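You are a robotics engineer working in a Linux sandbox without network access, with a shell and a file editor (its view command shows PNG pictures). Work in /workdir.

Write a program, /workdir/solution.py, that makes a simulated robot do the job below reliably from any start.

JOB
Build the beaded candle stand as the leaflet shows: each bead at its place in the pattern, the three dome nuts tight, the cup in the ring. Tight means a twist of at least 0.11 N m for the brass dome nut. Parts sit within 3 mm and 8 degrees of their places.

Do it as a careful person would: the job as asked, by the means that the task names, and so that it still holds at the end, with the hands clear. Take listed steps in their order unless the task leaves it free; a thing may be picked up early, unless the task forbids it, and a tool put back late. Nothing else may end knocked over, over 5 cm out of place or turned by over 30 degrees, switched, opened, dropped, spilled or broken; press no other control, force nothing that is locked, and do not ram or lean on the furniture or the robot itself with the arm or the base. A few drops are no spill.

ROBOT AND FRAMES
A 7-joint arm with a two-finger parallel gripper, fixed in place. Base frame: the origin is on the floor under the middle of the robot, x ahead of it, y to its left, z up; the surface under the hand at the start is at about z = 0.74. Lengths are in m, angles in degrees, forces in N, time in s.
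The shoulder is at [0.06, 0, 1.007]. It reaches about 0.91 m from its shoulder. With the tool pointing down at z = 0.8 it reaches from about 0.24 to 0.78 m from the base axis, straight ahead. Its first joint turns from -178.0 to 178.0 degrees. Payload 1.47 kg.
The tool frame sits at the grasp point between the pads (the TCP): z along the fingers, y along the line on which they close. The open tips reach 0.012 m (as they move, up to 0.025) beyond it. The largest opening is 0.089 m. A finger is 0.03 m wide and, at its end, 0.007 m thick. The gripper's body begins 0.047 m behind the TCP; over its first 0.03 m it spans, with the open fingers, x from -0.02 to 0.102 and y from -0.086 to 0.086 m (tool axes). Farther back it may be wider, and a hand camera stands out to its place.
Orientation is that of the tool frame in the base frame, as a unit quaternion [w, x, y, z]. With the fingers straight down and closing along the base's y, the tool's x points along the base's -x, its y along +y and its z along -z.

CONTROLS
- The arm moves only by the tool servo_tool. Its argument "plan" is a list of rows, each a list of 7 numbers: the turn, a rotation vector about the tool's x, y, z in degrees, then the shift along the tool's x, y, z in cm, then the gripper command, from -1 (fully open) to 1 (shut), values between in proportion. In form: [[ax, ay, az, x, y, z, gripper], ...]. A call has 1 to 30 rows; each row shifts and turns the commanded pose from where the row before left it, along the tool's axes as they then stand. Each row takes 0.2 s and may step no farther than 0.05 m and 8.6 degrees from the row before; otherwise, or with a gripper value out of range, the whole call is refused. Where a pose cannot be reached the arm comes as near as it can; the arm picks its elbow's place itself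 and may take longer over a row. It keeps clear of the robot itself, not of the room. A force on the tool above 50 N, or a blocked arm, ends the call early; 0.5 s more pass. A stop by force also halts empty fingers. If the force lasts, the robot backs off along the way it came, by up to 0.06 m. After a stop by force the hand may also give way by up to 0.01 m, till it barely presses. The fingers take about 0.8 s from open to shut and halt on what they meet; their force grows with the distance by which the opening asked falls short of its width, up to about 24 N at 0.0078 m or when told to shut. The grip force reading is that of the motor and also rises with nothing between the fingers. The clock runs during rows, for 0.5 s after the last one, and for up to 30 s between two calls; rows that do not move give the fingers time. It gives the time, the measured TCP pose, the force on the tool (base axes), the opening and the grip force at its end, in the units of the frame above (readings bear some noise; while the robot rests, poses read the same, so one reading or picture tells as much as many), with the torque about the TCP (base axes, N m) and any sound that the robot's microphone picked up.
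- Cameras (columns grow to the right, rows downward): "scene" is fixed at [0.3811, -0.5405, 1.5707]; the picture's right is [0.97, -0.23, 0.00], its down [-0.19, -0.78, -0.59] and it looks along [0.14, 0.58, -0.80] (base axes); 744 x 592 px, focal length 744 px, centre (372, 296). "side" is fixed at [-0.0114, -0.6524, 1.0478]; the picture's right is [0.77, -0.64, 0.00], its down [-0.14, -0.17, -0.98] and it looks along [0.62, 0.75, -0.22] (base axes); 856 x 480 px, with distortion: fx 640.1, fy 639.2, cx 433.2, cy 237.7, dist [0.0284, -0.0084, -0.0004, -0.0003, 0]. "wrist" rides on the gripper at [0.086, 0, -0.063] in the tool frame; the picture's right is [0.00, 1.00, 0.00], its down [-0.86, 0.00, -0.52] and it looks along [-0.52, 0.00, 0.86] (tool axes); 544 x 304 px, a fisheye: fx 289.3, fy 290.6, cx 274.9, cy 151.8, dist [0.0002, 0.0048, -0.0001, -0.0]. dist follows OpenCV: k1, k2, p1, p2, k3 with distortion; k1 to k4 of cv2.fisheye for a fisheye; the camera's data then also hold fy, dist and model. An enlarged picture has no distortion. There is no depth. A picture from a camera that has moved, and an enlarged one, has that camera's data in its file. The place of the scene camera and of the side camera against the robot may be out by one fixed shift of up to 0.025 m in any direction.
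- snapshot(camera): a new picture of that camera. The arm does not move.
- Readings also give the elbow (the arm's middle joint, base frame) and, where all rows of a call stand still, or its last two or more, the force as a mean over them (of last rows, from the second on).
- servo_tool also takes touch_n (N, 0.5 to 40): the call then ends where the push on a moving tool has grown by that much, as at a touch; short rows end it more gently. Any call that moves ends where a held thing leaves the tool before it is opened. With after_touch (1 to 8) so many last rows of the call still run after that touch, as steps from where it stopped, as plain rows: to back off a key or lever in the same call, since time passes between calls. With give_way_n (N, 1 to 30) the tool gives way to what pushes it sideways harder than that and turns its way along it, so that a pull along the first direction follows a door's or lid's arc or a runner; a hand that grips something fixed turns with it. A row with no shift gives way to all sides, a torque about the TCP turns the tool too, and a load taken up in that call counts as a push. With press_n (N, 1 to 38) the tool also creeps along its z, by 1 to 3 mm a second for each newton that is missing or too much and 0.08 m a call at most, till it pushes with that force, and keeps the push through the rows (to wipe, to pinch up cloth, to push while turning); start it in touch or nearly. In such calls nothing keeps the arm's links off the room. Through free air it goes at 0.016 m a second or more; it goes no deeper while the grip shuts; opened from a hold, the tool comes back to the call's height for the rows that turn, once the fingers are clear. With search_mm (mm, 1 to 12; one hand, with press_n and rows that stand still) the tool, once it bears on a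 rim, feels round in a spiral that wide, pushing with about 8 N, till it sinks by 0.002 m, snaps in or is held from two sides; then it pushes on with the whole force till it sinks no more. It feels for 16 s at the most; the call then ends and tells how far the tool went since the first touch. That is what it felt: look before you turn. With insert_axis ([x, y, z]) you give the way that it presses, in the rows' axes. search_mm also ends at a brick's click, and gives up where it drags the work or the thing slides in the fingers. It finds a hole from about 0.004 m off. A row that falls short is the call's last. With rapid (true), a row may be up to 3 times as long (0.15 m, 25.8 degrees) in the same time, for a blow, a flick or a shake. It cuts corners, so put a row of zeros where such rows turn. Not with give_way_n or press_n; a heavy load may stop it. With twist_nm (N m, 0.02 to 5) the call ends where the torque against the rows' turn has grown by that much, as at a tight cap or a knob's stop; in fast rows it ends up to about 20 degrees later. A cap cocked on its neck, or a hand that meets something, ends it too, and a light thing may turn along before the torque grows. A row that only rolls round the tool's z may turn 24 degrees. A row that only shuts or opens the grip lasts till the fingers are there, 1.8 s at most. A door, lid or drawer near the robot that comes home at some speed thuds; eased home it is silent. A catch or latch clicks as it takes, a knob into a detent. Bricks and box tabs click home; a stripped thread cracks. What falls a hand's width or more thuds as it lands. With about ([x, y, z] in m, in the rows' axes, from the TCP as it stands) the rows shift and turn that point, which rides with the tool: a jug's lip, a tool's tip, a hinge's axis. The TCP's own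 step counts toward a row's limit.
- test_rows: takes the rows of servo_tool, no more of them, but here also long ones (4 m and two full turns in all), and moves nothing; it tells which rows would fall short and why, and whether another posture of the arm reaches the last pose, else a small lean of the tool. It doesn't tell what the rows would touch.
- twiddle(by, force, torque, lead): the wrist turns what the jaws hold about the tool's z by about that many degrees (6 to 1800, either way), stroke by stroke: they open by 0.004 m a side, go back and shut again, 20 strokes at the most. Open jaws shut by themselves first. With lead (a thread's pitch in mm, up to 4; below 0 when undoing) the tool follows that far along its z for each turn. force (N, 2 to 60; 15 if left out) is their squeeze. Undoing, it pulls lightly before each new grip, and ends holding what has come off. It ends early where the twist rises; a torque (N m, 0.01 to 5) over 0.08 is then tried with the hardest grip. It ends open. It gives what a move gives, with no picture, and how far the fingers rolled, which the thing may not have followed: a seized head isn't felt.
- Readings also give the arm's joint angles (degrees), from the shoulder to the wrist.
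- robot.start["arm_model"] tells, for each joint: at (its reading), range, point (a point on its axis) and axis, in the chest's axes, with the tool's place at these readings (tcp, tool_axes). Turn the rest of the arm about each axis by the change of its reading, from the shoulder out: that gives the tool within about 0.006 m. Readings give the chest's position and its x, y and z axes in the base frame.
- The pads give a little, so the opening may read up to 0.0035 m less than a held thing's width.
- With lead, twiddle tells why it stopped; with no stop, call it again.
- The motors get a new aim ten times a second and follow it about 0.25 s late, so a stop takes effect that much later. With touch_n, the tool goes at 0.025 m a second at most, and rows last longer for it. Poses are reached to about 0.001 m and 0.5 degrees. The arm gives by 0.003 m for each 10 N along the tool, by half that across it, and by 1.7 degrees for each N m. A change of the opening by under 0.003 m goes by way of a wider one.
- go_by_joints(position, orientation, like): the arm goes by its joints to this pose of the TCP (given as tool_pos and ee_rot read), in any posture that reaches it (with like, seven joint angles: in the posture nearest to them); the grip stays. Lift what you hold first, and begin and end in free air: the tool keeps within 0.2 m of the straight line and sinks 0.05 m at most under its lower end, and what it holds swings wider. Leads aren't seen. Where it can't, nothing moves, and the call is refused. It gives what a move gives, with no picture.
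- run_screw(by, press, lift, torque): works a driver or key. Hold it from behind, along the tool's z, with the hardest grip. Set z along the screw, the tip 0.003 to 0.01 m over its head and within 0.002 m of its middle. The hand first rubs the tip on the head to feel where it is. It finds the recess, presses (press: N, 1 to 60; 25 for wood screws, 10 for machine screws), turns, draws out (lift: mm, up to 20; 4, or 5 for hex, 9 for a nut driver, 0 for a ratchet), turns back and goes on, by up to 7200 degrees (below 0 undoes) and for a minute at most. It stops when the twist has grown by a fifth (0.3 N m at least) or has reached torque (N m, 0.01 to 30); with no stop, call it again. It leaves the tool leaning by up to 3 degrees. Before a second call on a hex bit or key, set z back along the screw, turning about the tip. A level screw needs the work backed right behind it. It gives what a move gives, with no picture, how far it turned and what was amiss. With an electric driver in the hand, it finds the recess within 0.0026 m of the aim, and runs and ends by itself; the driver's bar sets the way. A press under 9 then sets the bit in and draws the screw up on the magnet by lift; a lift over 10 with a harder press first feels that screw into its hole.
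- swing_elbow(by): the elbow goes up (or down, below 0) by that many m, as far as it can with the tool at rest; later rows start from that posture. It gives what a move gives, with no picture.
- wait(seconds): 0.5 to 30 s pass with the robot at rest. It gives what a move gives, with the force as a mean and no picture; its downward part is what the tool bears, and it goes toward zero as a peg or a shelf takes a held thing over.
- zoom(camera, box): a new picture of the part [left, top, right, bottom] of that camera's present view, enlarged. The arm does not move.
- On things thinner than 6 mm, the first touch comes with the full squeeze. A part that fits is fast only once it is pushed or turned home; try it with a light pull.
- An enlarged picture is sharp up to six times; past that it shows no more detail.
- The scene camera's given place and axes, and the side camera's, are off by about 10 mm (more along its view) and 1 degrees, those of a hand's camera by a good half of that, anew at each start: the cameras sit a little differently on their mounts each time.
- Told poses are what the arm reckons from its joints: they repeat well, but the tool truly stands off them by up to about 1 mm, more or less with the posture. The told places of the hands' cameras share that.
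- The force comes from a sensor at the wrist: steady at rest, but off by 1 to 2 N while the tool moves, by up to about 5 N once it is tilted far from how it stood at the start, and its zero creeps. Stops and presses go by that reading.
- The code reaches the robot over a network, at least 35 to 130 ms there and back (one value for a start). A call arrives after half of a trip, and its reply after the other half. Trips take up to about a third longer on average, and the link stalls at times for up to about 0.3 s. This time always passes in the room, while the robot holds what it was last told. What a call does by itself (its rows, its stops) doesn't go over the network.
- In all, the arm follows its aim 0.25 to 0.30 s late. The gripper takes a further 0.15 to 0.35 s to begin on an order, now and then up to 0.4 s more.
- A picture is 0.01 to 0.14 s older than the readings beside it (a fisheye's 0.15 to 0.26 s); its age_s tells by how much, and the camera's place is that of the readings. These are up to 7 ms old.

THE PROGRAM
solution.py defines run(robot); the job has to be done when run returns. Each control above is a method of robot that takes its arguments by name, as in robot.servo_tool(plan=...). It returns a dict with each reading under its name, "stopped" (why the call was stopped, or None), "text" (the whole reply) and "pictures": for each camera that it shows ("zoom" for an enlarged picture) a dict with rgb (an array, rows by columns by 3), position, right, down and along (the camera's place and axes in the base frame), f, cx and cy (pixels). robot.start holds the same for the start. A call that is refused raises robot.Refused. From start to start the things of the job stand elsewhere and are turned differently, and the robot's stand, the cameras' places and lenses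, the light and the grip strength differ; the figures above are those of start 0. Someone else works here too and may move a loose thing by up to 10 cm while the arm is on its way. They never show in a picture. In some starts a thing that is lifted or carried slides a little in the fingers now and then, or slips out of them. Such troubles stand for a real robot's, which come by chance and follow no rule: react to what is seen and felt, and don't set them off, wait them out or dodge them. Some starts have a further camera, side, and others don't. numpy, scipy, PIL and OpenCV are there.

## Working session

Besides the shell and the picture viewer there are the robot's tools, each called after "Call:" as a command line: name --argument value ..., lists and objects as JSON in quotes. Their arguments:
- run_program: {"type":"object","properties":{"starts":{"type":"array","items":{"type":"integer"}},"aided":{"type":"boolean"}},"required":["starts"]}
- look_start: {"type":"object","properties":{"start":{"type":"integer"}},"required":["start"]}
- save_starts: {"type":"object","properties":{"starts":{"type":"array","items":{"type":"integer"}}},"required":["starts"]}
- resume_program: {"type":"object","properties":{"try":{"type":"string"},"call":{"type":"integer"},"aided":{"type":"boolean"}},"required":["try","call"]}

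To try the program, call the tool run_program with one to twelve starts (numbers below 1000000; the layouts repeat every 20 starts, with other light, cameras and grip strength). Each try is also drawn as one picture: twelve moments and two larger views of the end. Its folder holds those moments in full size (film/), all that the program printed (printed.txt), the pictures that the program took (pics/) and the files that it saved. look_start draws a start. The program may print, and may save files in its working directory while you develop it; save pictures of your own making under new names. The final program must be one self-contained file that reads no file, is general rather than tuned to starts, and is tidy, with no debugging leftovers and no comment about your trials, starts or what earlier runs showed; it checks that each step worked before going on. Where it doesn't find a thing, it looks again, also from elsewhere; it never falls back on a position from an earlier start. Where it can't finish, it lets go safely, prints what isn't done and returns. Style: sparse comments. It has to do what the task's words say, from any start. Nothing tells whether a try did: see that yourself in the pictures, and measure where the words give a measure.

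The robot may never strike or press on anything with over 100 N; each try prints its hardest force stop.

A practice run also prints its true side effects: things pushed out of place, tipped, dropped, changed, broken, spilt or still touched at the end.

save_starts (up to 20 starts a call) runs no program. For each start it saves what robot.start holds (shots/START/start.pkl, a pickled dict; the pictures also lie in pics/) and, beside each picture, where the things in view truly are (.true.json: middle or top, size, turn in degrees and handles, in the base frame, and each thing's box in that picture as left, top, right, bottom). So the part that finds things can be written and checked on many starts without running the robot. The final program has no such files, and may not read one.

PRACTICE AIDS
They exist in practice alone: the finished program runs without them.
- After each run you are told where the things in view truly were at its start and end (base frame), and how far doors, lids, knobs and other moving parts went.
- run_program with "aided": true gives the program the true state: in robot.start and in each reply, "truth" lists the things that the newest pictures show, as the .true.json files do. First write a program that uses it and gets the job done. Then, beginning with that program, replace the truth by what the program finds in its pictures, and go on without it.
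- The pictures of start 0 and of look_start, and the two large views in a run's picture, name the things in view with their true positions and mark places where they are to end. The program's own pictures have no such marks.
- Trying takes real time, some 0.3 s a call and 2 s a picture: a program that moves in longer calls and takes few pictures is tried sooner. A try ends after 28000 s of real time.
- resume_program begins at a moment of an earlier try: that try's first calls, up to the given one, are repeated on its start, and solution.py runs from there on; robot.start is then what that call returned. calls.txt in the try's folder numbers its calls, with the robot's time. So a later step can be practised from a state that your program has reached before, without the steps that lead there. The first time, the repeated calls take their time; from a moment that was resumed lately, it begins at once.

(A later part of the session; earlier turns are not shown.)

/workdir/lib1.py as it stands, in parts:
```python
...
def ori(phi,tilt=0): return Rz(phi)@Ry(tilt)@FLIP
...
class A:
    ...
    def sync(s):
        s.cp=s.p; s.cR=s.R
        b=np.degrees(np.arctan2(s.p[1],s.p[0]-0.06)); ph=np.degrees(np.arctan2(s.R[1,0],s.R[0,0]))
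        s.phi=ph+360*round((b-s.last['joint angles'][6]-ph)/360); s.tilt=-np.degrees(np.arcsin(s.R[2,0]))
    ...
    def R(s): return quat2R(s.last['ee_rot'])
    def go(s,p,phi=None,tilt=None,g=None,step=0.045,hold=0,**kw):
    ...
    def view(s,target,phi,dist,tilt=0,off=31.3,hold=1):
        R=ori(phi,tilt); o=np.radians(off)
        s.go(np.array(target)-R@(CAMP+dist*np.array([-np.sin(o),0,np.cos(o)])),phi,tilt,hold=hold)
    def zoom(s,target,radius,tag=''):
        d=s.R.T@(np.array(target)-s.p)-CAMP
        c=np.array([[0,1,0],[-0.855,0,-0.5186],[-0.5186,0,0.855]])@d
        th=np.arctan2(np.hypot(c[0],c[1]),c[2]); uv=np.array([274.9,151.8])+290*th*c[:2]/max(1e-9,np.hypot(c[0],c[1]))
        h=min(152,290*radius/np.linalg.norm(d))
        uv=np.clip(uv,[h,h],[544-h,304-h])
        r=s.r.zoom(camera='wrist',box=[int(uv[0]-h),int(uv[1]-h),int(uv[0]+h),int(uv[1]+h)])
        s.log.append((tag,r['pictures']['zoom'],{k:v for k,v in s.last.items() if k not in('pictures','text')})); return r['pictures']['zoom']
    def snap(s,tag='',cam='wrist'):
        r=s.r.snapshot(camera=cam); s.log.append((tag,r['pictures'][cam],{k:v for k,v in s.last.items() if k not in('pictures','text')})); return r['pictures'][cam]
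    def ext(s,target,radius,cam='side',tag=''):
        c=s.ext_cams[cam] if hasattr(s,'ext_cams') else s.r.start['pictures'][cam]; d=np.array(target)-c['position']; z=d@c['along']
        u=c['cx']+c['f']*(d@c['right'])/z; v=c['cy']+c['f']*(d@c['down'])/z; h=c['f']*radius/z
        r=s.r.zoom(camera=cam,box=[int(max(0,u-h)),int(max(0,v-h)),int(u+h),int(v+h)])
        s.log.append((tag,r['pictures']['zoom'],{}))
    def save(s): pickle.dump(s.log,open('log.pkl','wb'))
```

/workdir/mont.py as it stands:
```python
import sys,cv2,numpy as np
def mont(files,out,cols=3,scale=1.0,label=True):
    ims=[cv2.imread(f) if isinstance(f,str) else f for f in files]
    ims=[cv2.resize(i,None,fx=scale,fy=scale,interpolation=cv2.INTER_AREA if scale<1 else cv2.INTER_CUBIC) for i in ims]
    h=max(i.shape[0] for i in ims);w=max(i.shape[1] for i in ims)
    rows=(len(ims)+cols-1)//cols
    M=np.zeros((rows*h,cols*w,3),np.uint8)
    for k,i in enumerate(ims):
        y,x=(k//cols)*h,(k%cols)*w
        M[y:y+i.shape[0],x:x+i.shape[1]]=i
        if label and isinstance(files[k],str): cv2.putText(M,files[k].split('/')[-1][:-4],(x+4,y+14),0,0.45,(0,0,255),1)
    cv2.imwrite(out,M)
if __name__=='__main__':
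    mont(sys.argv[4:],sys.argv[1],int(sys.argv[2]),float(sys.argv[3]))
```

View /workdir/tmp/m.png

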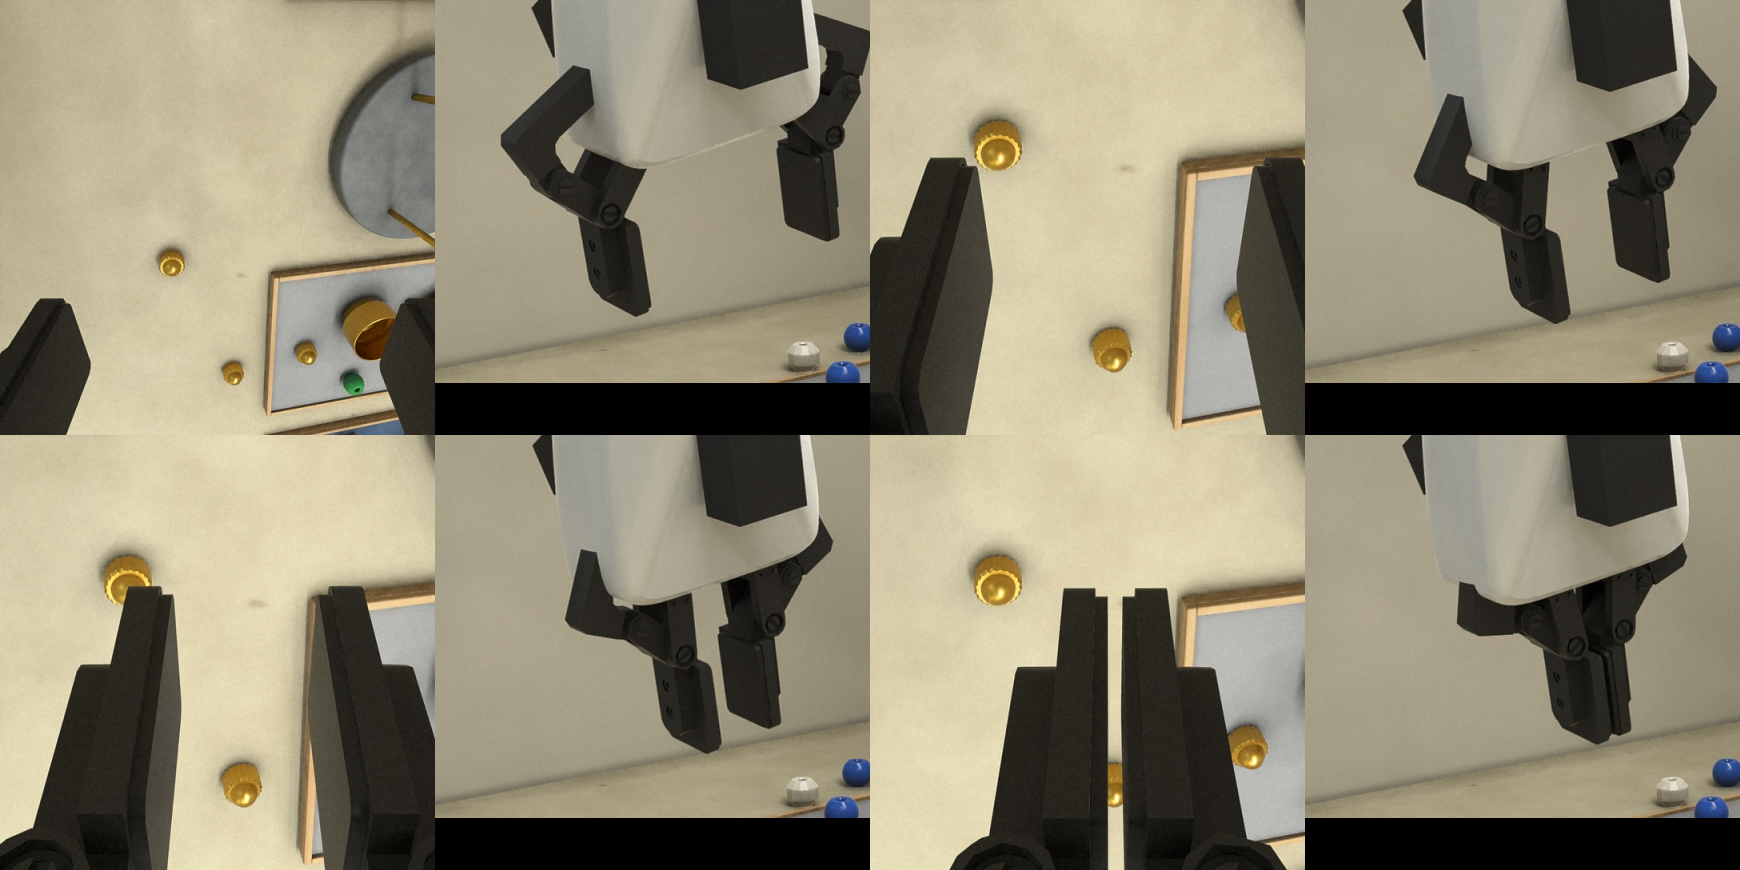

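View /workdir/tmp/m2.png

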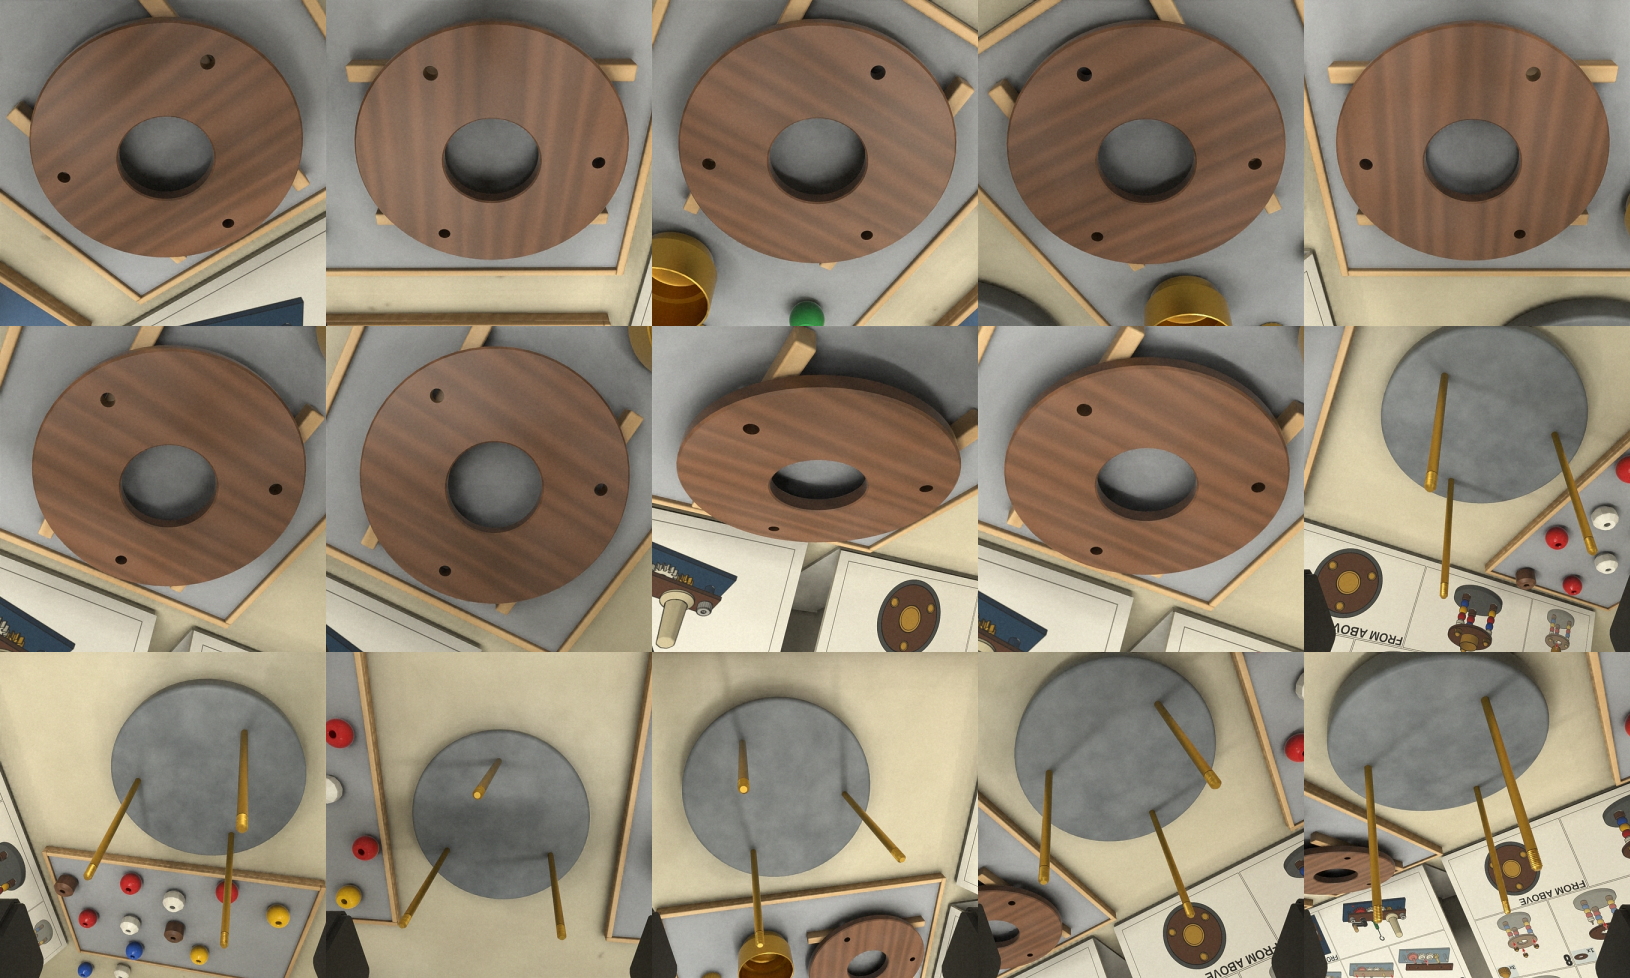

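```bash
cd /workdir; cat > vis0.py <<'EOF'
import numpy as np, cv2, pickle
from scipy.spatial.transform import Rotation as Rot
from scipy.optimize import least_squares
def quat2R(q): return Rot.from_quat([q[1],q[2],q[3],q[0]]).as_matrix()
class View:
    def __init__(s,p,fix=np.zeros(6)):
        s.rgb=p['rgb']; s.f=p['f']; s.c=np.array([p['cx'],p['cy']])-0.5
        s.R0=Rot.from_matrix(np.array([p['right'],p['down'],p['along']]).T).as_matrix(); s.p0=np.array(p['position'])
        s.img=cv2.GaussianBlur(s.rgb.astype(np.float32),(0,0),0.8); s.set(fix)
    def set(s,fix):
        s.R=s.R0@Rot.from_rotvec(fix[3:]).as_matrix(); s.p=s.p0+s.R0@fix[:3]; return s
    def proj(s,P):
        c=(np.asarray(P)-s.p)@s.R; return s.c+s.f*c[...,:2]/c[...,2:]
    def ray(s,uv):
        uv=np.asarray(uv,float); d=np.concatenate([(uv-s.c)/s.f,np.ones(uv.shape[:-1]+(1,))],-1)@s.R.T; return d/np.linalg.norm(d,axis=-1,keepdims=True)
    def plane(s,uv,z):
        d=s.ray(uv); return s.p+d*((z-s.p[2])/d[...,2:])
    def sample(s,uv): return cv2.remap(s.img,uv[...,0].astype(np.float32),uv[...,1].astype(np.float32),cv2.INTER_LINEAR,borderMode=cv2.BORDER_REPLICATE)
    def edges(s,uv,n,L):
        t=np.arange(-L-1,L+1.01,0.5); pr=s.sample(uv[:,None]+t[None,:,None]*n[:,None])
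        g=np.linalg.norm(pr[:,2:]-pr[:,:-2],axis=2); t=t[1:-1]
        k=np.clip(np.argmax(g*np.exp(-0.5*(t/L)**2),1),1,len(t)-2); i=np.arange(len(uv))
        a,b,c=g[i,k-1],g[i,k],g[i,k+1]
        d=t[k]+0.5*np.clip(0.5*(a-c)/np.minimum(a-2*b+c,-1e-6),-1,1)
        return uv+d[:,None]*n,b
def circ(c,r,a): return np.asarray(c)+r*np.stack([np.cos(a),np.sin(a),0*a],-1)
def normals(v,P,P2):
    a=v.proj(P); t=v.proj(P2)-a; t/=np.linalg.norm(t,axis=1,keepdims=True); return a,np.stack([t[:,1],-t[:,0]],1)
def ring_holes(v,c):
    a=np.linspace(0,2*np.pi,360,endpoint=False); rr=np.linspace(0.040,0.060,21)
    out=[]
    g=cv2.GaussianBlur(v.img.sum(2),(0,0),3); bg=cv2.medianBlur((g/3).astype(np.uint8),41).astype(float)*3
    for k in range(3):
        uv=v.proj(circ(c,0.052,np.array(k*2*np.pi/3)))
        x,y=int(uv[0]),int(uv[1]); w=28; x0,y0=max(0,x-w),max(0,y-w)
        sub=(g/bg)[y0:y+w,x0:x+w]; j,i=np.unravel_index(sub.argmin(),sub.shape)
        P=v.plane([x0+i,y0+j],c[2]); q=np.array([P[0],P[1],0.003])
        an=np.linspace(0,2*np.pi,40,endpoint=False)
        for L in (7,4,2):
            f=lambda q,d=0:circ([q[0],q[1],c[2]],q[2],an+d)
            u,n=normals(v,f(q),f(q,.01)); e,st=v.edges(u,n,L)
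            r=least_squares(lambda q:((v.proj(f(q))-e)*n).sum(1),q,loss='cauchy',f_scale=.3*L/2,x_scale=1e-3); q=r.x
        out.append((v.proj([q[0],q[1],c[2]]),q[2],np.median(abs(r.fun))))
    return out
def calib_ring(V,c,verbose=True):
    H=[ring_holes(v,c) for v in V]
    if verbose:
        for h in H: print([(round(r*1e3,2),round(m,2)) for u,r,m in h])
    U=np.array([[u for u,r,m in h] for h in H])
    def res(x):
        P=circ(x[6:9],x[9],x[10]+np.arange(3)*2*np.pi/3)
        return np.concatenate([(v.set(x[:6]).proj(P)-u).ravel() for v,u in zip(V,U)])
    r=least_squares(res,np.r_[np.zeros(6),c,0.052,0],loss='soft_l1',x_scale=1e-3); res(r.x)
    C=np.linalg.inv(r.jac.T@r.jac)*0.7**2
    if verbose: print((r.x*1e3).round(2),'\nsd',(np.sqrt(np.diag(C))*1e3).round(2),'\n',r.fun.reshape(-1,6).round(1))
    return r.x
EOF
cat > t1.py <<'EOF'
from vis0 import *
np.set_printoptions(suppress=True,linewidth=160,legacy='1.25')
L=pickle.load(open('runs/003_start10/log.pkl','rb'))
Ms=[];Ps=[]
for t,p,r in L:
    if r:
        v=View(p); R=quat2R(r['ee_rot']); Ms.append(R.T@v.R0); Ps.append(R.T@(v.p0-r['tool_pos']))
print(np.mean(Ms,0).round(4),np.mean(Ps,0).round(5),np.std(Ps,0).round(5))
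V=[View(p) for t,p,r in L if t=='ring']; print([v.f for v in V])
x=calib_ring(V,[0.692,-0.22,0.766])
EOF
python3 t1.py
```

```text
[[ 0.0012 -0.8561 -0.5169]
 [ 1.      0.0012  0.0003]
 [ 0.0004 -0.5169  0.8561]] [ 0.08627 -0.00014 -0.06427] [0.00059 0.00048 0.00024]
[653.3, 655.7, 739.7, 741.1, 656.4, 655.7, 645.9, 655.0, 1036.3]
[(3.31, 0.05), (3.38, 0.05), (3.33, 0.07)]
[(3.34, 0.03), (3.4, 0.06), (3.33, 0.04)]
[(3.35, 0.05), (3.33, 0.06), (3.31, 0.05)]
[(3.35, 0.05), (3.31, 0.06), (3.34, 0.05)]
[(3.34, 0.07), (3.33, 0.05), (3.39, 0.08)]
[(3.32, 0.08), (3.35, 0.04), (3.38, 0.07)]
[(3.33, 0.05), (3.37, 0.06), (3.39, 0.08)]
[(3.27, 0.06), (3.32, 0.05), (3.38, 0.04)]
[(3.24, 0.06), (3.26, 0.05), (3.29, 0.07)]
[  -1.66   -2.52    9.26  -16.46    0.39   -2.99  690.98 -220.62  767.23   52.05    8.48] 
sd [0.3  0.3  1.71 1.25 1.39 4.27 0.05 0.05 0.29 0.42 4.48] 
 [[-0.5 -0.1 -0.1 -0.2 -0.9 -0.7]
 [-0.1  1.1  0.1  1.4  0.  -0.4]
 [ 0.4  0.7  0.  -0.  -0.  -0.7]
 [-0.5  0.2 -0.4 -0.9 -0.4 -0.5]
 [-0.5 -0.2 -0.2 -0.7  0.4 -0.3]
 [-1.   0.1 -0.6  0.  -1.5  0.1]
 [ 0.7  0.8  1.3 -0.2 -0.3  0. ]
 [ 2.1 -0.8  2.9  0.   2.5  0.1]
 [ 0.3  0.5  0.4  0.4 -0.3  0.3]]
```

```bash
cd /workdir; cat > t2.py <<'EOF'
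from vis0 import *
np.set_printoptions(suppress=True,linewidth=160,legacy='1.25')
L=pickle.load(open('runs/003_start10/log.pkl','rb'))
M0=np.array([[0,1,0],[-0.855,0,-0.5186],[-0.5186,0,0.855]]).T
for t,p,r in L:
    if r:
        v=View(p); R=quat2R(r['ee_rot']); print(t,(R.T@(v.p0-r['tool_pos'])*1e3).round(2),Rot.from_matrix(R.T@v.R0@M0.T).as_rotvec(degrees=True).round(2))
for s in range(8):
    r=pickle.load(open(f'shots/{s}/start.pkl','rb'));v=View(r['pictures']['wrist']); R=quat2R(r['ee_rot']); print(s,(R.T@(v.p0-r['tool_pos'])*1e3).round(2),Rot.from_matrix(R.T@v.R0@M0.T).as_rotvec(degrees=True).round(2), r['pictures']['wrist']['cx'], r['pictures']['wrist']['cy'])
EOF
python3 t2.py
cat lib1.py > solution.py; cat >> solution.py <<'EOF'
def run(robot):
    np.set_printoptions(suppress=True)
    a=A(robot)
    q=Rot.from_matrix(ori(90)).as_quat()
    a.last=robot.go_by_joints(position=[0.48,0,1.03],orientation=[float(q[3]),*map(float,q[:3])],like=[0,-10,0,115,0,75,-90]); a.sync()
    def w(n=2):
        for i in range(n):
            r=robot.wait(seconds=0.5); print('   wait',((np.array(r['tool_pos'])-a.cp)*1e3).round(1),r['ft_force'],r['ft_torque'],r['clock'])
    a.go([0.60,0.02,0.95],120); w(3)
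    for i in range(8): a.go(a.cp+[0.0003,0,0])
    for i in range(8): a.go(a.cp+[0,0.0003,0])
    for i in range(4): a.go(a.cp+[0,0,-0.003])
    w()
    for i in range(5):
        a.go(a.cp+[0.0003,0,0.012]);a.go(a.cp+[0,0,-0.012],step=0.004)
    w()
EOF
```

```text
ring [ 85.49  -0.49 -65.06] [ 0.07  0.14 -0.09]
ring [ 85.81  -0.39 -64.12] [ 0.04 -0.   -0.14]
ring [ 85.57   0.61 -64.01] [-0.07  0.   -0.09]
ring [ 86.63   0.56 -64.07] [-0.05  0.03 -0.09]
ring [ 86.99  -0.12 -64.28] [-0.05  0.14 -0.15]
ring [ 87.07  -0.56 -64.3 ] [ 0.03  0.24 -0.07]
ring [ 87.46  -1.05 -63.81] [-0.02  0.24 -0.07]
ring [ 86.12  -0.68 -64.3 ] [-0.06  0.24 -0.02]
ring [ 86.73  -0.65 -64.13] [-0.03  0.25 -0.01]
base [ 86.57  -0.61 -64.37] [0.06 0.2  0.01]
base [ 87.21   0.29 -64.53] [-0.05  0.14 -0.05]
base [ 86.28   0.46 -64.29] [-0.11  0.04 -0.09]
base [ 85.85   0.25 -64.36] [ 0.13  0.05 -0.06]
base [ 85.92  -0.48 -64.33] [ 0.08  0.16 -0.01]
base [ 85.47  -0.5  -64.04] [ 0.1   0.12 -0.1 ]
fing [ 85.97   0.2  -64.36] [ 0.08  0.06 -0.07]
fing [ 85.96   0.18 -64.26] [ 0.08  0.06 -0.07]
fing [ 85.96   0.18 -64.26] [ 0.08  0.06 -0.07]
fing [ 85.96   0.18 -64.26] [ 0.08  0.06 -0.07]
0 [ 85.8   0.3 -64. ] [0.01 0.   0.  ] 274.9 151.8
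1 [ 86.3    0.67 -63.9 ] [0.06 0.1  0.13] 274.9 151.8
2 [ 86.27  -0.23 -63.87] [-0.06  0.18  0.02] 274.9 151.8
3 [ 85.4   -0.23 -64.  ] [0.02 0.2  0.09] 274.9 151.8
4 [ 86.6  -0.2 -64.1] [-0.05  0.16 -0.06] 274.9 151.8
5 [ 87.    0.3 -64. ] [-0.04  0.07 -0.06] 274.9 151.8
6 [ 86.6   -0.17 -63.6 ] [0.   0.05 0.08] 274.9 151.8
7 [ 80.7   -0.54 -54.9 ] [-0.03  0.07 -0.05] 274.9 151.8
```

Call:
run_program --starts '[10]'

```text
start 10: the program ran to its end; ended at 40 s after 39 calls; force stops 0; side effects: none; picture: runs/004_start10/film.png
truly, at the start (base frame, m): brown wooden bead middle [0.756, 0.128, 0.757], turned 165.0 degrees; brown wooden bead middle [0.4, 0.149, 0.749], turned -129.0 degrees; brown wooden bead middle [0.632, 0.185, 0.757], turned -90.0 degrees; red round bead middle [0.578, 0.102, 0.757], turned 179.0 degrees; yellow round bead middle [0.511, 0.325, 0.749], turned -81.0 degrees; blue round bead middle [0.543, 0.306, 0.751], turned 6.0 degrees; blue round bead middle [0.686, 0.242, 0.757], turned -90.0 degrees; red round bead middle [0.74, 0.185, 0.757], turned -90.0 degrees; yellow round bead middle [0.524, 0.128, 0.757], turned -90.0 degrees; yellow round bead middle [0.601, 0.226, 0.757], turned 34.0 degrees; blue round bead middle [0.776, 0.338, 0.749], turned -123.0 degrees; red round bead middle [0.678, 0.109, 0.757], turned 96.0 degrees; white faceted bead middle [0.632, 0.128, 0.757], turned -90.0 degrees; white faceted bead middle [0.686, 0.185, 0.757], turned -90.0 degrees; white faceted bead middle [0.714, 0.323, 0.749], turned 46.0 degrees; wooden top ring middle [0.692, -0.22, 0.762], turned -90.0 degrees
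truly, at the end (base frame, m): brown wooden bead middle [0.756, 0.128, 0.757], turned 165.0 degrees; brown wooden bead middle [0.4, 0.149, 0.749], turned -129.0 degrees; brown wooden bead middle [0.632, 0.185, 0.757], turned -90.0 degrees; red round bead middle [0.578, 0.102, 0.757], turned 179.0 degrees; yellow round bead middle [0.511, 0.325, 0.749], turned -81.0 degrees; blue round bead middle [0.543, 0.306, 0.751], turned 6.0 degrees; blue round bead middle [0.686, 0.242, 0.757], turned -90.0 degrees; red round bead middle [0.74, 0.185, 0.757], turned -90.0 degrees; yellow round bead middle [0.524, 0.128, 0.757], turned -90.0 degrees; yellow round bead middle [0.601, 0.226, 0.757], turned 34.0 degrees; blue round bead middle [0.776, 0.338, 0.749], turned -123.0 degrees; red round bead middle [0.678, 0.109, 0.757], turned 96.0 degrees; white faceted bead middle [0.632, 0.128, 0.757], turned -90.0 degrees; white faceted bead middle [0.686, 0.185, 0.757], turned -90.0 degrees; white faceted bead middle [0.714, 0.323, 0.749], turned 46.0 degrees; wooden top ring middle [0.692, -0.22, 0.762], turned -90.0 degrees
, -116.9] 
go [0.6024 0.0224 0.95  ] 120 0.2 err [0.5 0.9 0.1] [ 0.14  0.08 -0.1 ] F [0.2, 0.0, 0.0] gap 0.0888 [0.3, 14.8, 2.4, 101.2, -0.7, 64.1, -116.9] 
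go [0.6024 0.0224 0.947 ] 120 0.2 err [ 0.6  1.1 -0.4] [ 0.04  0.14 -0.1 ] F [0.1, 0.1, 0.0] gap 0.0888 [0.3, 15.0, 2.4, 101.4, -0.7, 63.6, -116.9] 
go [0.6024 0.0224 0.944 ] 120 0.2 err [0.6 1.  0.5] [ 0.14  0.08 -0.1 ] F [0.1, 0.1, -0.1] gap 0.0888 [0.3, 15.1, 2.4, 101.7, -0.7, 63.2, -116.9] 
go [0.6024 0.0224 0.941 ] 120 0.2 err [-0.1  0.9  0. ] [ 0.14  0.08 -0.1 ] F [0.3, -0.3, 0.3] gap 0.0888 [0.3, 15.1, 2.4, 102.2, -0.7, 62.7, -116.9] 
go [0.6024 0.0224 0.938 ] 120 0.2 err [ 0.1  0.9 -0.3] [ 0.04  0.14 -0.1 ] F [0.3, -0.1, -0.1] gap 0.0888 [0.3, 15.3, 2.4, 102.4, -0.8, 62.3, -116.9] 
   wait [0.2 0.9 0. ] [0.2, -0.2, -0.2] [0.04, 0.03, 0.0] 26.4
   wait [0.2 0.9 0. ] [0.2, -0.3, -0.2] [0.05, 0.03, 0.0] 27.5
go [0.6027 0.0224 0.95  ] 120 0.2 err [0.4 1.2 0. ] [ 0.14  0.08 -0.1 ] F [0.3, -0.3, -0.4] gap 0.0888 [0.3, 14.8, 2.5, 101.1, -0.7, 64.1, -116.9] 
go [0.6027 0.0224 0.938 ] 120 0.2 err [ 0.5  1.1 -0.5] [ 0.04  0.14 -0.1 ] F [0.2, 0.0, -0.1] gap 0.0888 [0.2, 15.5, 2.5, 102.3, -0.8, 62.3, -116.9] 
go [0.603  0.0224 0.95  ] 120 0.2 err [-0.2  1.2  0.3] [ 0.14  0.08 -0.1 ] F [-0.2, -0.1, -0.1] gap 0.0888 [0.2, 14.8, 2.6, 101.1, -0.8, 64.1, -116.9] 
go [0.603  0.0224 0.938 ] 120 0.2 err [ 0.1  0.9 -0.1] [ 0.04  0.14 -0.1 ] F [0.3, 0.0, 0.1] gap 0.0888 [0.2, 15.5, 2.6, 102.3, -0.8, 62.3, -116.8] 
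go [0.6033 0.0224 0.95  ] 120 0.2 err [ 0.3  1.5 -0.5] [ 0.14  0.08 -0.1 ] F [0.1, 0.1, -0.2] gap 0.0888 [0.1, 15.0, 2.7, 101.0, -0.8, 64.1, -116.8] 
go [0.6033 0.0224 0.938 ] 120 0.2 err [0.2 1.2 0. ] [ 0.04  0.14 -0.1 ] F [0.3, 0.0, 0.1] gap 0.0888 [0.1, 15.6, 2.7, 102.1, -0.8, 62.4, -116.8] 
go [0.6036 0.0224 0.95  ] 120 0.2 err [-0.2  1.1 -0.1] [ 0.14  0.08 -0.1 ] F [0.1, 0.1, -0.4] gap 0.0888 [0.1, 14.9, 2.7, 101.0, -0.8, 64.1, -116.8] 
go [0.6036 0.0224 0.938 ] 120 0.2 err [ 0.1  1.3 -0.3] [ 0.04  0.14 -0.1 ] F [0.1, -0.2, 0.1] gap 0.0888 [0.0, 15.6, 2.8, 102.0, -0.9, 62.4, -116.8] 
go [0.6039 0.0224 0.95  ] 120 0.2 err [0.2 1.5 0.1] [ 0.14  0.08 -0.1 ] F [0.1, 0.0, -0.4] gap 0.0888 [0.0, 15.0, 2.8, 100.9, -0.8, 64.2, -116.8] 
go [0.6039 0.0224 0.938 ] 120 0.2 err [ 0.4  1.4 -0.5] [ 0.04  0.14 -0.1 ] F [0.1, -0.2, -0.2] gap 0.0888 [0.0, 15.7, 2.8, 102.0, -0.9, 62.4, -116.8] 
   wait [0.3 1.5 0.2] [0.2, -0.2, -0.1] [0.05, 0.03, 0.0] 39.1
   wait [0.3 1.5 0.1] [0.1, -0.2, -0.1] [0.04, 0.01, 0.01] 40.2
```

```bash
cd /workdir; cat runs/004*/printed.txt | head -22 | sed 's/gap 0.088.//'
```

```text
go [0.6  0.02 0.95] 120 0.2 err [-0.5  0.4  0.1] [ 0.14  0.08 -0.1 ] F [-0.2, -0.2, -0.1]  [0.1, 14.1, 2.3, 102.0, -0.7, 63.9, -117.3] 
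   wait [-0.4  0.1 -0.1] [0.0, 0.0, -0.2] [0.01, -0.01, 0.01] 8.0
   wait [-0.4  0.1 -0.1] [0.0, 0.0, -0.1] [0.01, -0.01, 0.0] 9.0
   wait [-0.4  0.1 -0.1] [0.1, 0.0, -0.1] [0.0, 0.0, 0.0] 10.1
go [0.6003 0.02   0.95  ] 120 0.2 err [-0.7  0.1 -0.1] [ 0.14  0.08 -0.1 ] F [0.0, 0.0, -0.3]  [0.1, 14.2, 2.3, 102.0, -0.7, 63.9, -117.3] 
go [0.6006 0.02   0.95  ] 120 0.2 err [0.  0.5 0. ] [ 0.14  0.08 -0.1 ] F [0.1, 0.0, 0.1]  [0.1, 14.4, 2.3, 101.7, -0.7, 63.9, -117.2] 
go [0.6009 0.02   0.95  ] 120 0.2 err [-0.4  0.5  0.1] [ 0.14  0.08 -0.1 ] F [0.0, 0.0, -0.1]  [0.1, 14.4, 2.3, 101.7, -0.7, 63.9, -117.3] 
go [0.6012 0.02   0.95  ] 120 0.2 err [-0.6  0.5  0. ] [ 0.14  0.08 -0.1 ] F [0.0, 0.0, 0.2]  [0.1, 14.4, 2.3, 101.7, -0.7, 63.9, -117.3] 
go [0.6015 0.02   0.95  ] 120 0.2 err [ 0.3  1.  -0.1] [ 0.14  0.08 -0.1 ] F [0.2, 0.2, -0.2]  [0.2, 14.5, 2.3, 101.5, -0.7, 64.0, -117.2] 
go [0.6018 0.02   0.95  ] 120 0.2 err [-0.1  0.9 -0.2] [ 0.14  0.08 -0.1 ] F [0.1, 0.1, -0.2]  [0.2, 14.5, 2.3, 101.5, -0.7, 64.0, -117.2] 
go [0.6021 0.02   0.95  ] 120 0.2 err [-0.4  0.9 -0.2] [ 0.14  0.08 -0.1 ] F [0.2, 0.1, -0.4]  [0.2, 14.5, 2.3, 101.5, -0.7, 64.0, -117.2] 
go [0.6024 0.02   0.95  ] 120 0.2 err [0.1 1.2 0.2] [ 0.14  0.08 -0.1 ] F [0.1, 0.0, -0.3]  [0.2, 14.7, 2.3, 101.2, -0.7, 64.1, -117.2] 
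go [0.6024 0.0203 0.95  ] 120 0.2 err [0.  0.9 0. ] [ 0.14  0.08 -0.1 ] F [0.1, 0.0, -0.2]  [0.2, 14.7, 2.3, 101.2, -0.7, 64.1, -117.2] 
go [0.6024 0.0206 0.95  ] 120 0.2 err [0.  0.6 0.1] [ 0.14  0.08 -0.1 ] F [0.0, -0.1, -0.2]  [0.2, 14.7, 2.3, 101.2, -0.7, 64.1, -117.2] 
go [0.6024 0.0209 0.95  ] 120 0.2 err [0.  0.3 0. ] [ 0.14  0.08 -0.1 ] F [0.1, 0.0, -0.2]  [0.2, 14.7, 2.3, 101.2, -0.7, 64.1, -117.2] 
go [0.6024 0.0212 0.95  ] 120 0.2 err [-0.2  1.1  0.1] [ 0.14  0.08 -0.1 ] F [0.1, -0.1, -0.1]  [0.2, 14.7, 2.4, 101.3, -0.7, 64.0, -117.1] 
go [0.6024 0.0215 0.95  ] 120 0.2 err [-0.1  0.7  0.2] [ 0.14  0.08 -0.1 ] F [0.1, -0.1, -0.3]  [0.2, 14.7, 2.4, 101.3, -0.7, 64.0, -117.1] 
go [0.6024 0.0218 0.95  ] 120 0.2 err [0.5 1.5 0.1] [ 0.14  0.08 -0.1 ] F [0.2, 0.0, -0.1]  [0.3, 14.8, 2.4, 101.1, -0.7, 64.1, -116.9] 
go [0.6024 0.0221 0.95  ] 120 0.2 err [0.5 1.2 0. ] [ 0.14  0.08 -0.1 ] F [0.1, 0.0, 0.1]  [0.3, 14.8, 2.4, 101.2, -0.7, 64.1, -116.9] 
go [0.6024 0.0224 0.95  ] 120 0.2 err [0.5 0.9 0.1] [ 0.14  0.08 -0.1 ] F [0.2, 0.0, 0.0]  [0.3, 14.8, 2.4, 101.2, -0.7, 64.1, -116.9] 
go [0.6024 0.0224 0.947 ] 120 0.2 err [ 0.6  1.1 -0.4] [ 0.04  0.14 -0.1 ] F [0.1, 0.1, 0.0]  [0.3, 15.0, 2.4, 101.4, -0.7, 63.6, -116.9] 
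go [0.6024 0.0224 0.944 ] 120 0.2 err [0.6 1.  0.5] [ 0.14  0.08 -0.1 ] F [0.1, 0.1, -0.1]  [0.3, 15.1, 2.4, 101.7, -0.7, 63.2, -116.9] 
```

```bash
cd /workdir; cat > t2.py <<'EOF'
from vis0 import *
np.set_printoptions(suppress=True,linewidth=160,legacy='1.25')
M0=np.array([[0,1,0],[-0.855,0,-0.5186],[-0.5186,0,0.855]]).T
for s in range(7,20):
    r=pickle.load(open(f'shots/{s}/start.pkl','rb'));v=View(r['pictures']['wrist']); R=quat2R(r['ee_rot']); print(s,(R.T@(v.p0-r['tool_pos'])*1e3).round(2),Rot.from_matrix(R.T@v.R0@M0.T).as_rotvec(degrees=True).round(2), r['finger_gap'])
import mont
mont.mont([f'shots/{s}/pics/000_wrist.png' for s in (6,7,8,9,10,13)],'tmp/m.png',3,0.8)
EOF
python3 t2.py
cat lib1.py > solution.py; cat >> solution.py <<'EOF'
def run(robot):
    np.set_printoptions(suppress=True)
    a=A(robot)
    q=Rot.from_matrix(ori(90)).as_quat()
    a.last=robot.go_by_joints(position=[0.48,0,1.03],orientation=[float(q[3]),*map(float,q[:3])],like=[0,-10,0,115,0,75,-90]); a.sync()
    ring=[0.692,-0.22,0.766]
    for name,P,r,views in [('brown',[0.4,0.149,0.749],0.02,[(90,.16,0),(0,.16,0),(0,.16,25)]),('yellow',[0.524,0.128,0.757],0.02,[(120,.16,0),(60,.16,0),(60,.16,25)]),('blue',[0.543,0.306,0.751],0.02,[(120,.16,0),(30,.16,0)]),('white',[0.686,0.185,0.757],0.02,[(150,.16,0),(90,.16,0),(170,.16,25)])]:
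        a.go([a.cp[0],a.cp[1],max(0.9,a.cp[2])],tilt=0)
        for phi,dist,tilt in views:
            a.view(P,phi,dist,tilt); a.zoom(P,r,name)
    a.go([0.55,0.1,0.95],150,0)
    tip=[0.599,0.025,0.863]
    for phi,dist,tilt in [(150,.16,0),(90,.16,0),(0,.16,0),(0,.16,20),(-90,.16,0)]:
        a.view(tip,phi,dist,tilt); a.zoom(tip,0.025,'tip')
    a.go([0.55,-0.15,0.95],-90,0); a.snap('over')
    a.go([0.55,-0.15,0.95],90,0); a.snap('over')
    a.save()
    p0=a.p
    for row in ([0,0,0,0.004,0,0,-1],[0,0,0,0.004,0,0,-1],[0,0,0,0.014,0,0,-1],[0,0,0,0.026,0,0,-1],[0,0,0,-0.048,0,0,-1],[0,0,0.04,0,0,0,-1],[0,0,0.14,0,0,0,-1]):
        r=robot.servo_tool(plan=[row]*30); print(row,((r['tool_pos']-p0)*1e3).round(1),r['joint angles'][6])
    for k in range(4):
        r=robot.servo_tool(plan=[[0,0,0,0,0,1,-1]]); print(((r['tool_pos']-p0)*1e3).round(1),end='')
        r=robot.servo_tool(plan=[[0,0,0,0,0,-1,-1]]); print(((r['tool_pos']-p0)*1e3).round(1))
    for k in range(12):
        r=robot.servo_tool(plan=[[0,0,0,0,0.03,0,-1]]); print(((r['tool_pos']-p0)*1e3).round(1),end='')
    print()
    for k in range(12):
        r=robot.servo_tool(plan=[[0,0,0,0,0.03,1,-1],[0,0,0,0,0,-1,-1],[0,0,0,0,0,0,-1]]); print(((r['tool_pos']-p0)*1e3).round(1),end='')
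    print(' '*900)
EOF
```

```text
7 [ 80.7   -0.54 -54.9 ] [-0.03  0.07 -0.05] 0.0888
8 [ 85.95  -0.51 -63.74] [-0.03  0.07  0.05] 0.0888
9 [ 85.4  -0.3 -64.4] [-0.07  0.17 -0.01] 0.0888
10 [ 86.23  -0.83 -63.93] [ 0.09  0.2  -0.07] 0.0888
11 [ 86.5  -0.4 -64.1] [-0.01  0.15  0.03] 0.0888
12 [ 86.47   0.3  -64.07] [ 0.04  0.11 -0.01] 0.0887
13 [ 86.07   0.5  -63.77] [0.07 0.05 0.01] 0.0887
14 [ 87.     0.37 -64.2 ] [-0.04  0.15  0.08] 0.0887
15 [ 86.37   0.5  -64.27] [-0.09  0.09  0.01] 0.0887
16 [ 86.67   0.07 -64.07] [0.05 0.1  0.04] 0.0889
17 [ 86.8  -0.4 -63.9] [ 0.02  0.04 -0.05] 0.0888
18 [ 86.    0.  -63.8] [0.11 0.1  0.08] 0.0888
19 [ 87.1    0.07 -64.3 ] [ 0.08 -0.   -0.06] 0.0888
```

Call:
run_program --starts '[10]'

```text
start 10: the program ran to its end; ended at 135 s after 81 calls; force stops 0; side effects: none; picture: runs/005_start10/film.png
truly, at the start (base frame, m): brown wooden bead middle [0.756, 0.128, 0.757], turned 165.0 degrees; brown wooden bead middle [0.4, 0.149, 0.749], turned -129.0 degrees; brown wooden bead middle [0.632, 0.185, 0.757], turned -90.0 degrees; red round bead middle [0.578, 0.102, 0.757], turned 179.0 degrees; yellow round bead middle [0.511, 0.325, 0.749], turned -81.0 degrees; blue round bead middle [0.543, 0.306, 0.751], turned 6.0 degrees; blue round bead middle [0.686, 0.242, 0.757], turned -90.0 degrees; red round bead middle [0.74, 0.185, 0.757], turned -90.0 degrees; yellow round bead middle [0.524, 0.128, 0.757], turned -90.0 degrees; yellow round bead middle [0.601, 0.226, 0.757], turned 34.0 degrees; blue round bead middle [0.776, 0.338, 0.749], turned -123.0 degrees; red round bead middle [0.678, 0.109, 0.757], turned 96.0 degrees; white faceted bead middle [0.632, 0.128, 0.757], turned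 -90.0 degrees; white faceted bead middle [0.686, 0.185, 0.757], turned -90.0 degrees; white faceted bead middle [0.714, 0.323, 0.749], turned 46.0 degrees; wooden top ring middle [0.692, -0.22, 0.762], turned -90.0 degrees
truly, at the end (base frame, m): brown wooden bead middle [0.756, 0.128, 0.757], turned 165.0 degrees; brown wooden bead middle [0.4, 0.149, 0.749], turned -129.0 degrees; brown wooden bead middle [0.632, 0.185, 0.757], turned -90.0 degrees; red round bead middle [0.578, 0.102, 0.757], turned 179.0 degrees; yellow round bead middle [0.511, 0.325, 0.749], turned -81.0 degrees; blue round bead middle [0.543, 0.306, 0.751], turned 6.0 degrees; blue round bead middle [0.686, 0.242, 0.757], turned -90.0 degrees; red round bead middle [0.74, 0.185, 0.757], turned -90.0 degrees; yellow round bead middle [0.524, 0.128, 0.757], turned -90.0 degrees; yellow round bead middle [0.601, 0.226, 0.757], turned 34.0 degrees; blue round bead middle [0.776, 0.338, 0.749], turned -123.0 degrees; red round bead middle [0.678, 0.109, 0.757], turned 96.0 degrees; white faceted bead middle [0.632, 0.128, 0.757], turned -90.0 degrees; white faceted bead middle [0.686, 0.185, 0.757], turned -90.0 degrees; white faceted bead middle [0.714, 0.323, 0.749], turned 46.0 degrees; wooden top ring middle [0.692, -0.22, 0.762], turned -90.0 degrees
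85.3] 
go [0.5961 0.025  0.9367] 0 0 err [ 0.2 -0.4  0.6] [ 0.   -0.23 -0.11] F [0.2, -0.5, -0.1] gap 0.0888 [0.6, 14.1, 2.2, 104.3, -0.6, 61.4, 3.1] 
go [0.6215 0.025  0.9333] 0 20 err [ 0.4 -0.2  1. ] [ 0.09  0.04 -0.13] F [-0.1, 0.0, 0.1] gap 0.0888 [0.8, 38.9, 2.1, 65.5, -0.3, 95.7, 2.9] 
go [0.599  0.0279 0.9367] -90 0 err [0.8 0.1 0.9] [ 0.24  0.08 -0.32] F [0.0, 0.0, 0.0] gap 0.0888 [11.8, 15.1, -10.0, 103.1, 3.2, 62.1, 91.0] 
go [ 0.55 -0.15  0.95] -90 0 err [0.  0.2 0.6] [ 0.41 -0.08 -0.16] F [-0.3, 0.1, -0.5] gap 0.0888 [-0.5, 9.5, -17.8, 108.6, 3.7, 62.6, 70.5] 
go [ 0.55 -0.15  0.95] 90 0 err [-0.1  0.1  0.4] [ 0.24  0.08 -0.32] F [0.0, -0.1, -0.1] gap 0.0888 [-12.7, 9.1, -4.7, 108.6, 1.1, 62.5, -107.5] 
[0, 0, 0, 0.004, 0, 0, -1] [-0.1 -0.1  0. ] -107.6
[0, 0, 0, 0.004, 0, 0, -1] [ 0.  -0.1  0. ] -107.6
[0, 0, 0, 0.014, 0, 0, -1] [0.5 2.3 0.2] -107.4
[0, 0, 0, 0.026, 0, 0, -1] [-0.5 11.1  0.1] -106.3
[0, 0, 0, -0.048, 0, 0, -1] [-0.4 -3.9 -0.2] -108.0
[0, 0, 0.04, 0, 0, 0, -1] [-0.4 -3.8 -0.2] -107.1
[0, 0, 0.14, 0, 0, 0, -1] [-0.3 -3.8 -0.2] -103.1
[ 0.  -3.6 -9.8][-0.3 -3.6 -0.2]
[ 0.  -3.8 -9.8][-0.3 -3.6 -0.2]
[  0.   -3.1 -10.3][-0.4 -3.2 -0.1]
[ 0.  -3.4 -9.9][ 0.1 -3.6  0.2]
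[ 0.  -3.6 -0.2][ 0.  -3.6 -0.1][ 1.1 -3.1 -0.1][ 1.  -3.2 -0.1][ 1.  -3.2 -0.1][ 2.3 -3.7 -0.1][ 1.9 -3.4  0.1][ 2.  -3.4  0.1][ 2.6 -3.  -0.2][ 2.6 -3.1 -0.1][ 3.  -4.4  0.1][ 3.  -4.2  0.1]
[ 3.6 -3.8  0.6][ 4.2 -3.6  0.1][ 4.2 -4.6  0. ][ 4.7 -4.1  0.4][ 4.7 -4.1  0. ][ 5.6 -3.7 -0.1][ 5.3 -3.7  0.4][ 5.7 -3.8  0. ][ 6.3 -4.3  0.2][ 6.9 -3.6 -0.5][ 7.2 -4.2  0.3][ 7.3 -4.2  0.5]
```

View /workdir/tmp/m.png

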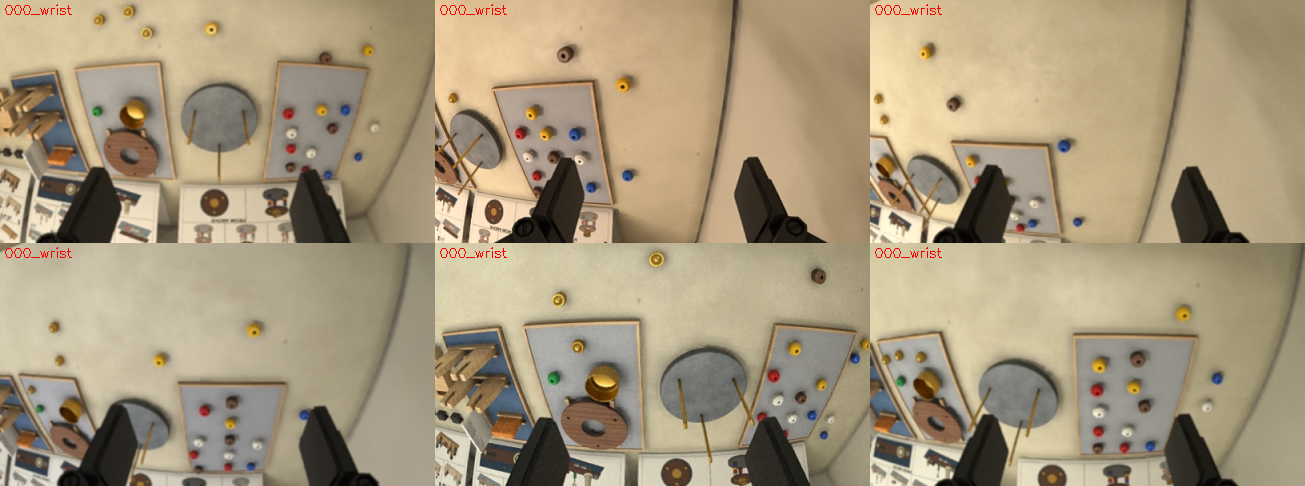

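```bash
cd /workdir
P=runs/005_start10/pics; python3 mont.py tmp/m2.png 5 0.65 $P/*zoom.png $(ls $P/*wrist.png | tail -2)
```

```text
(no output)
```

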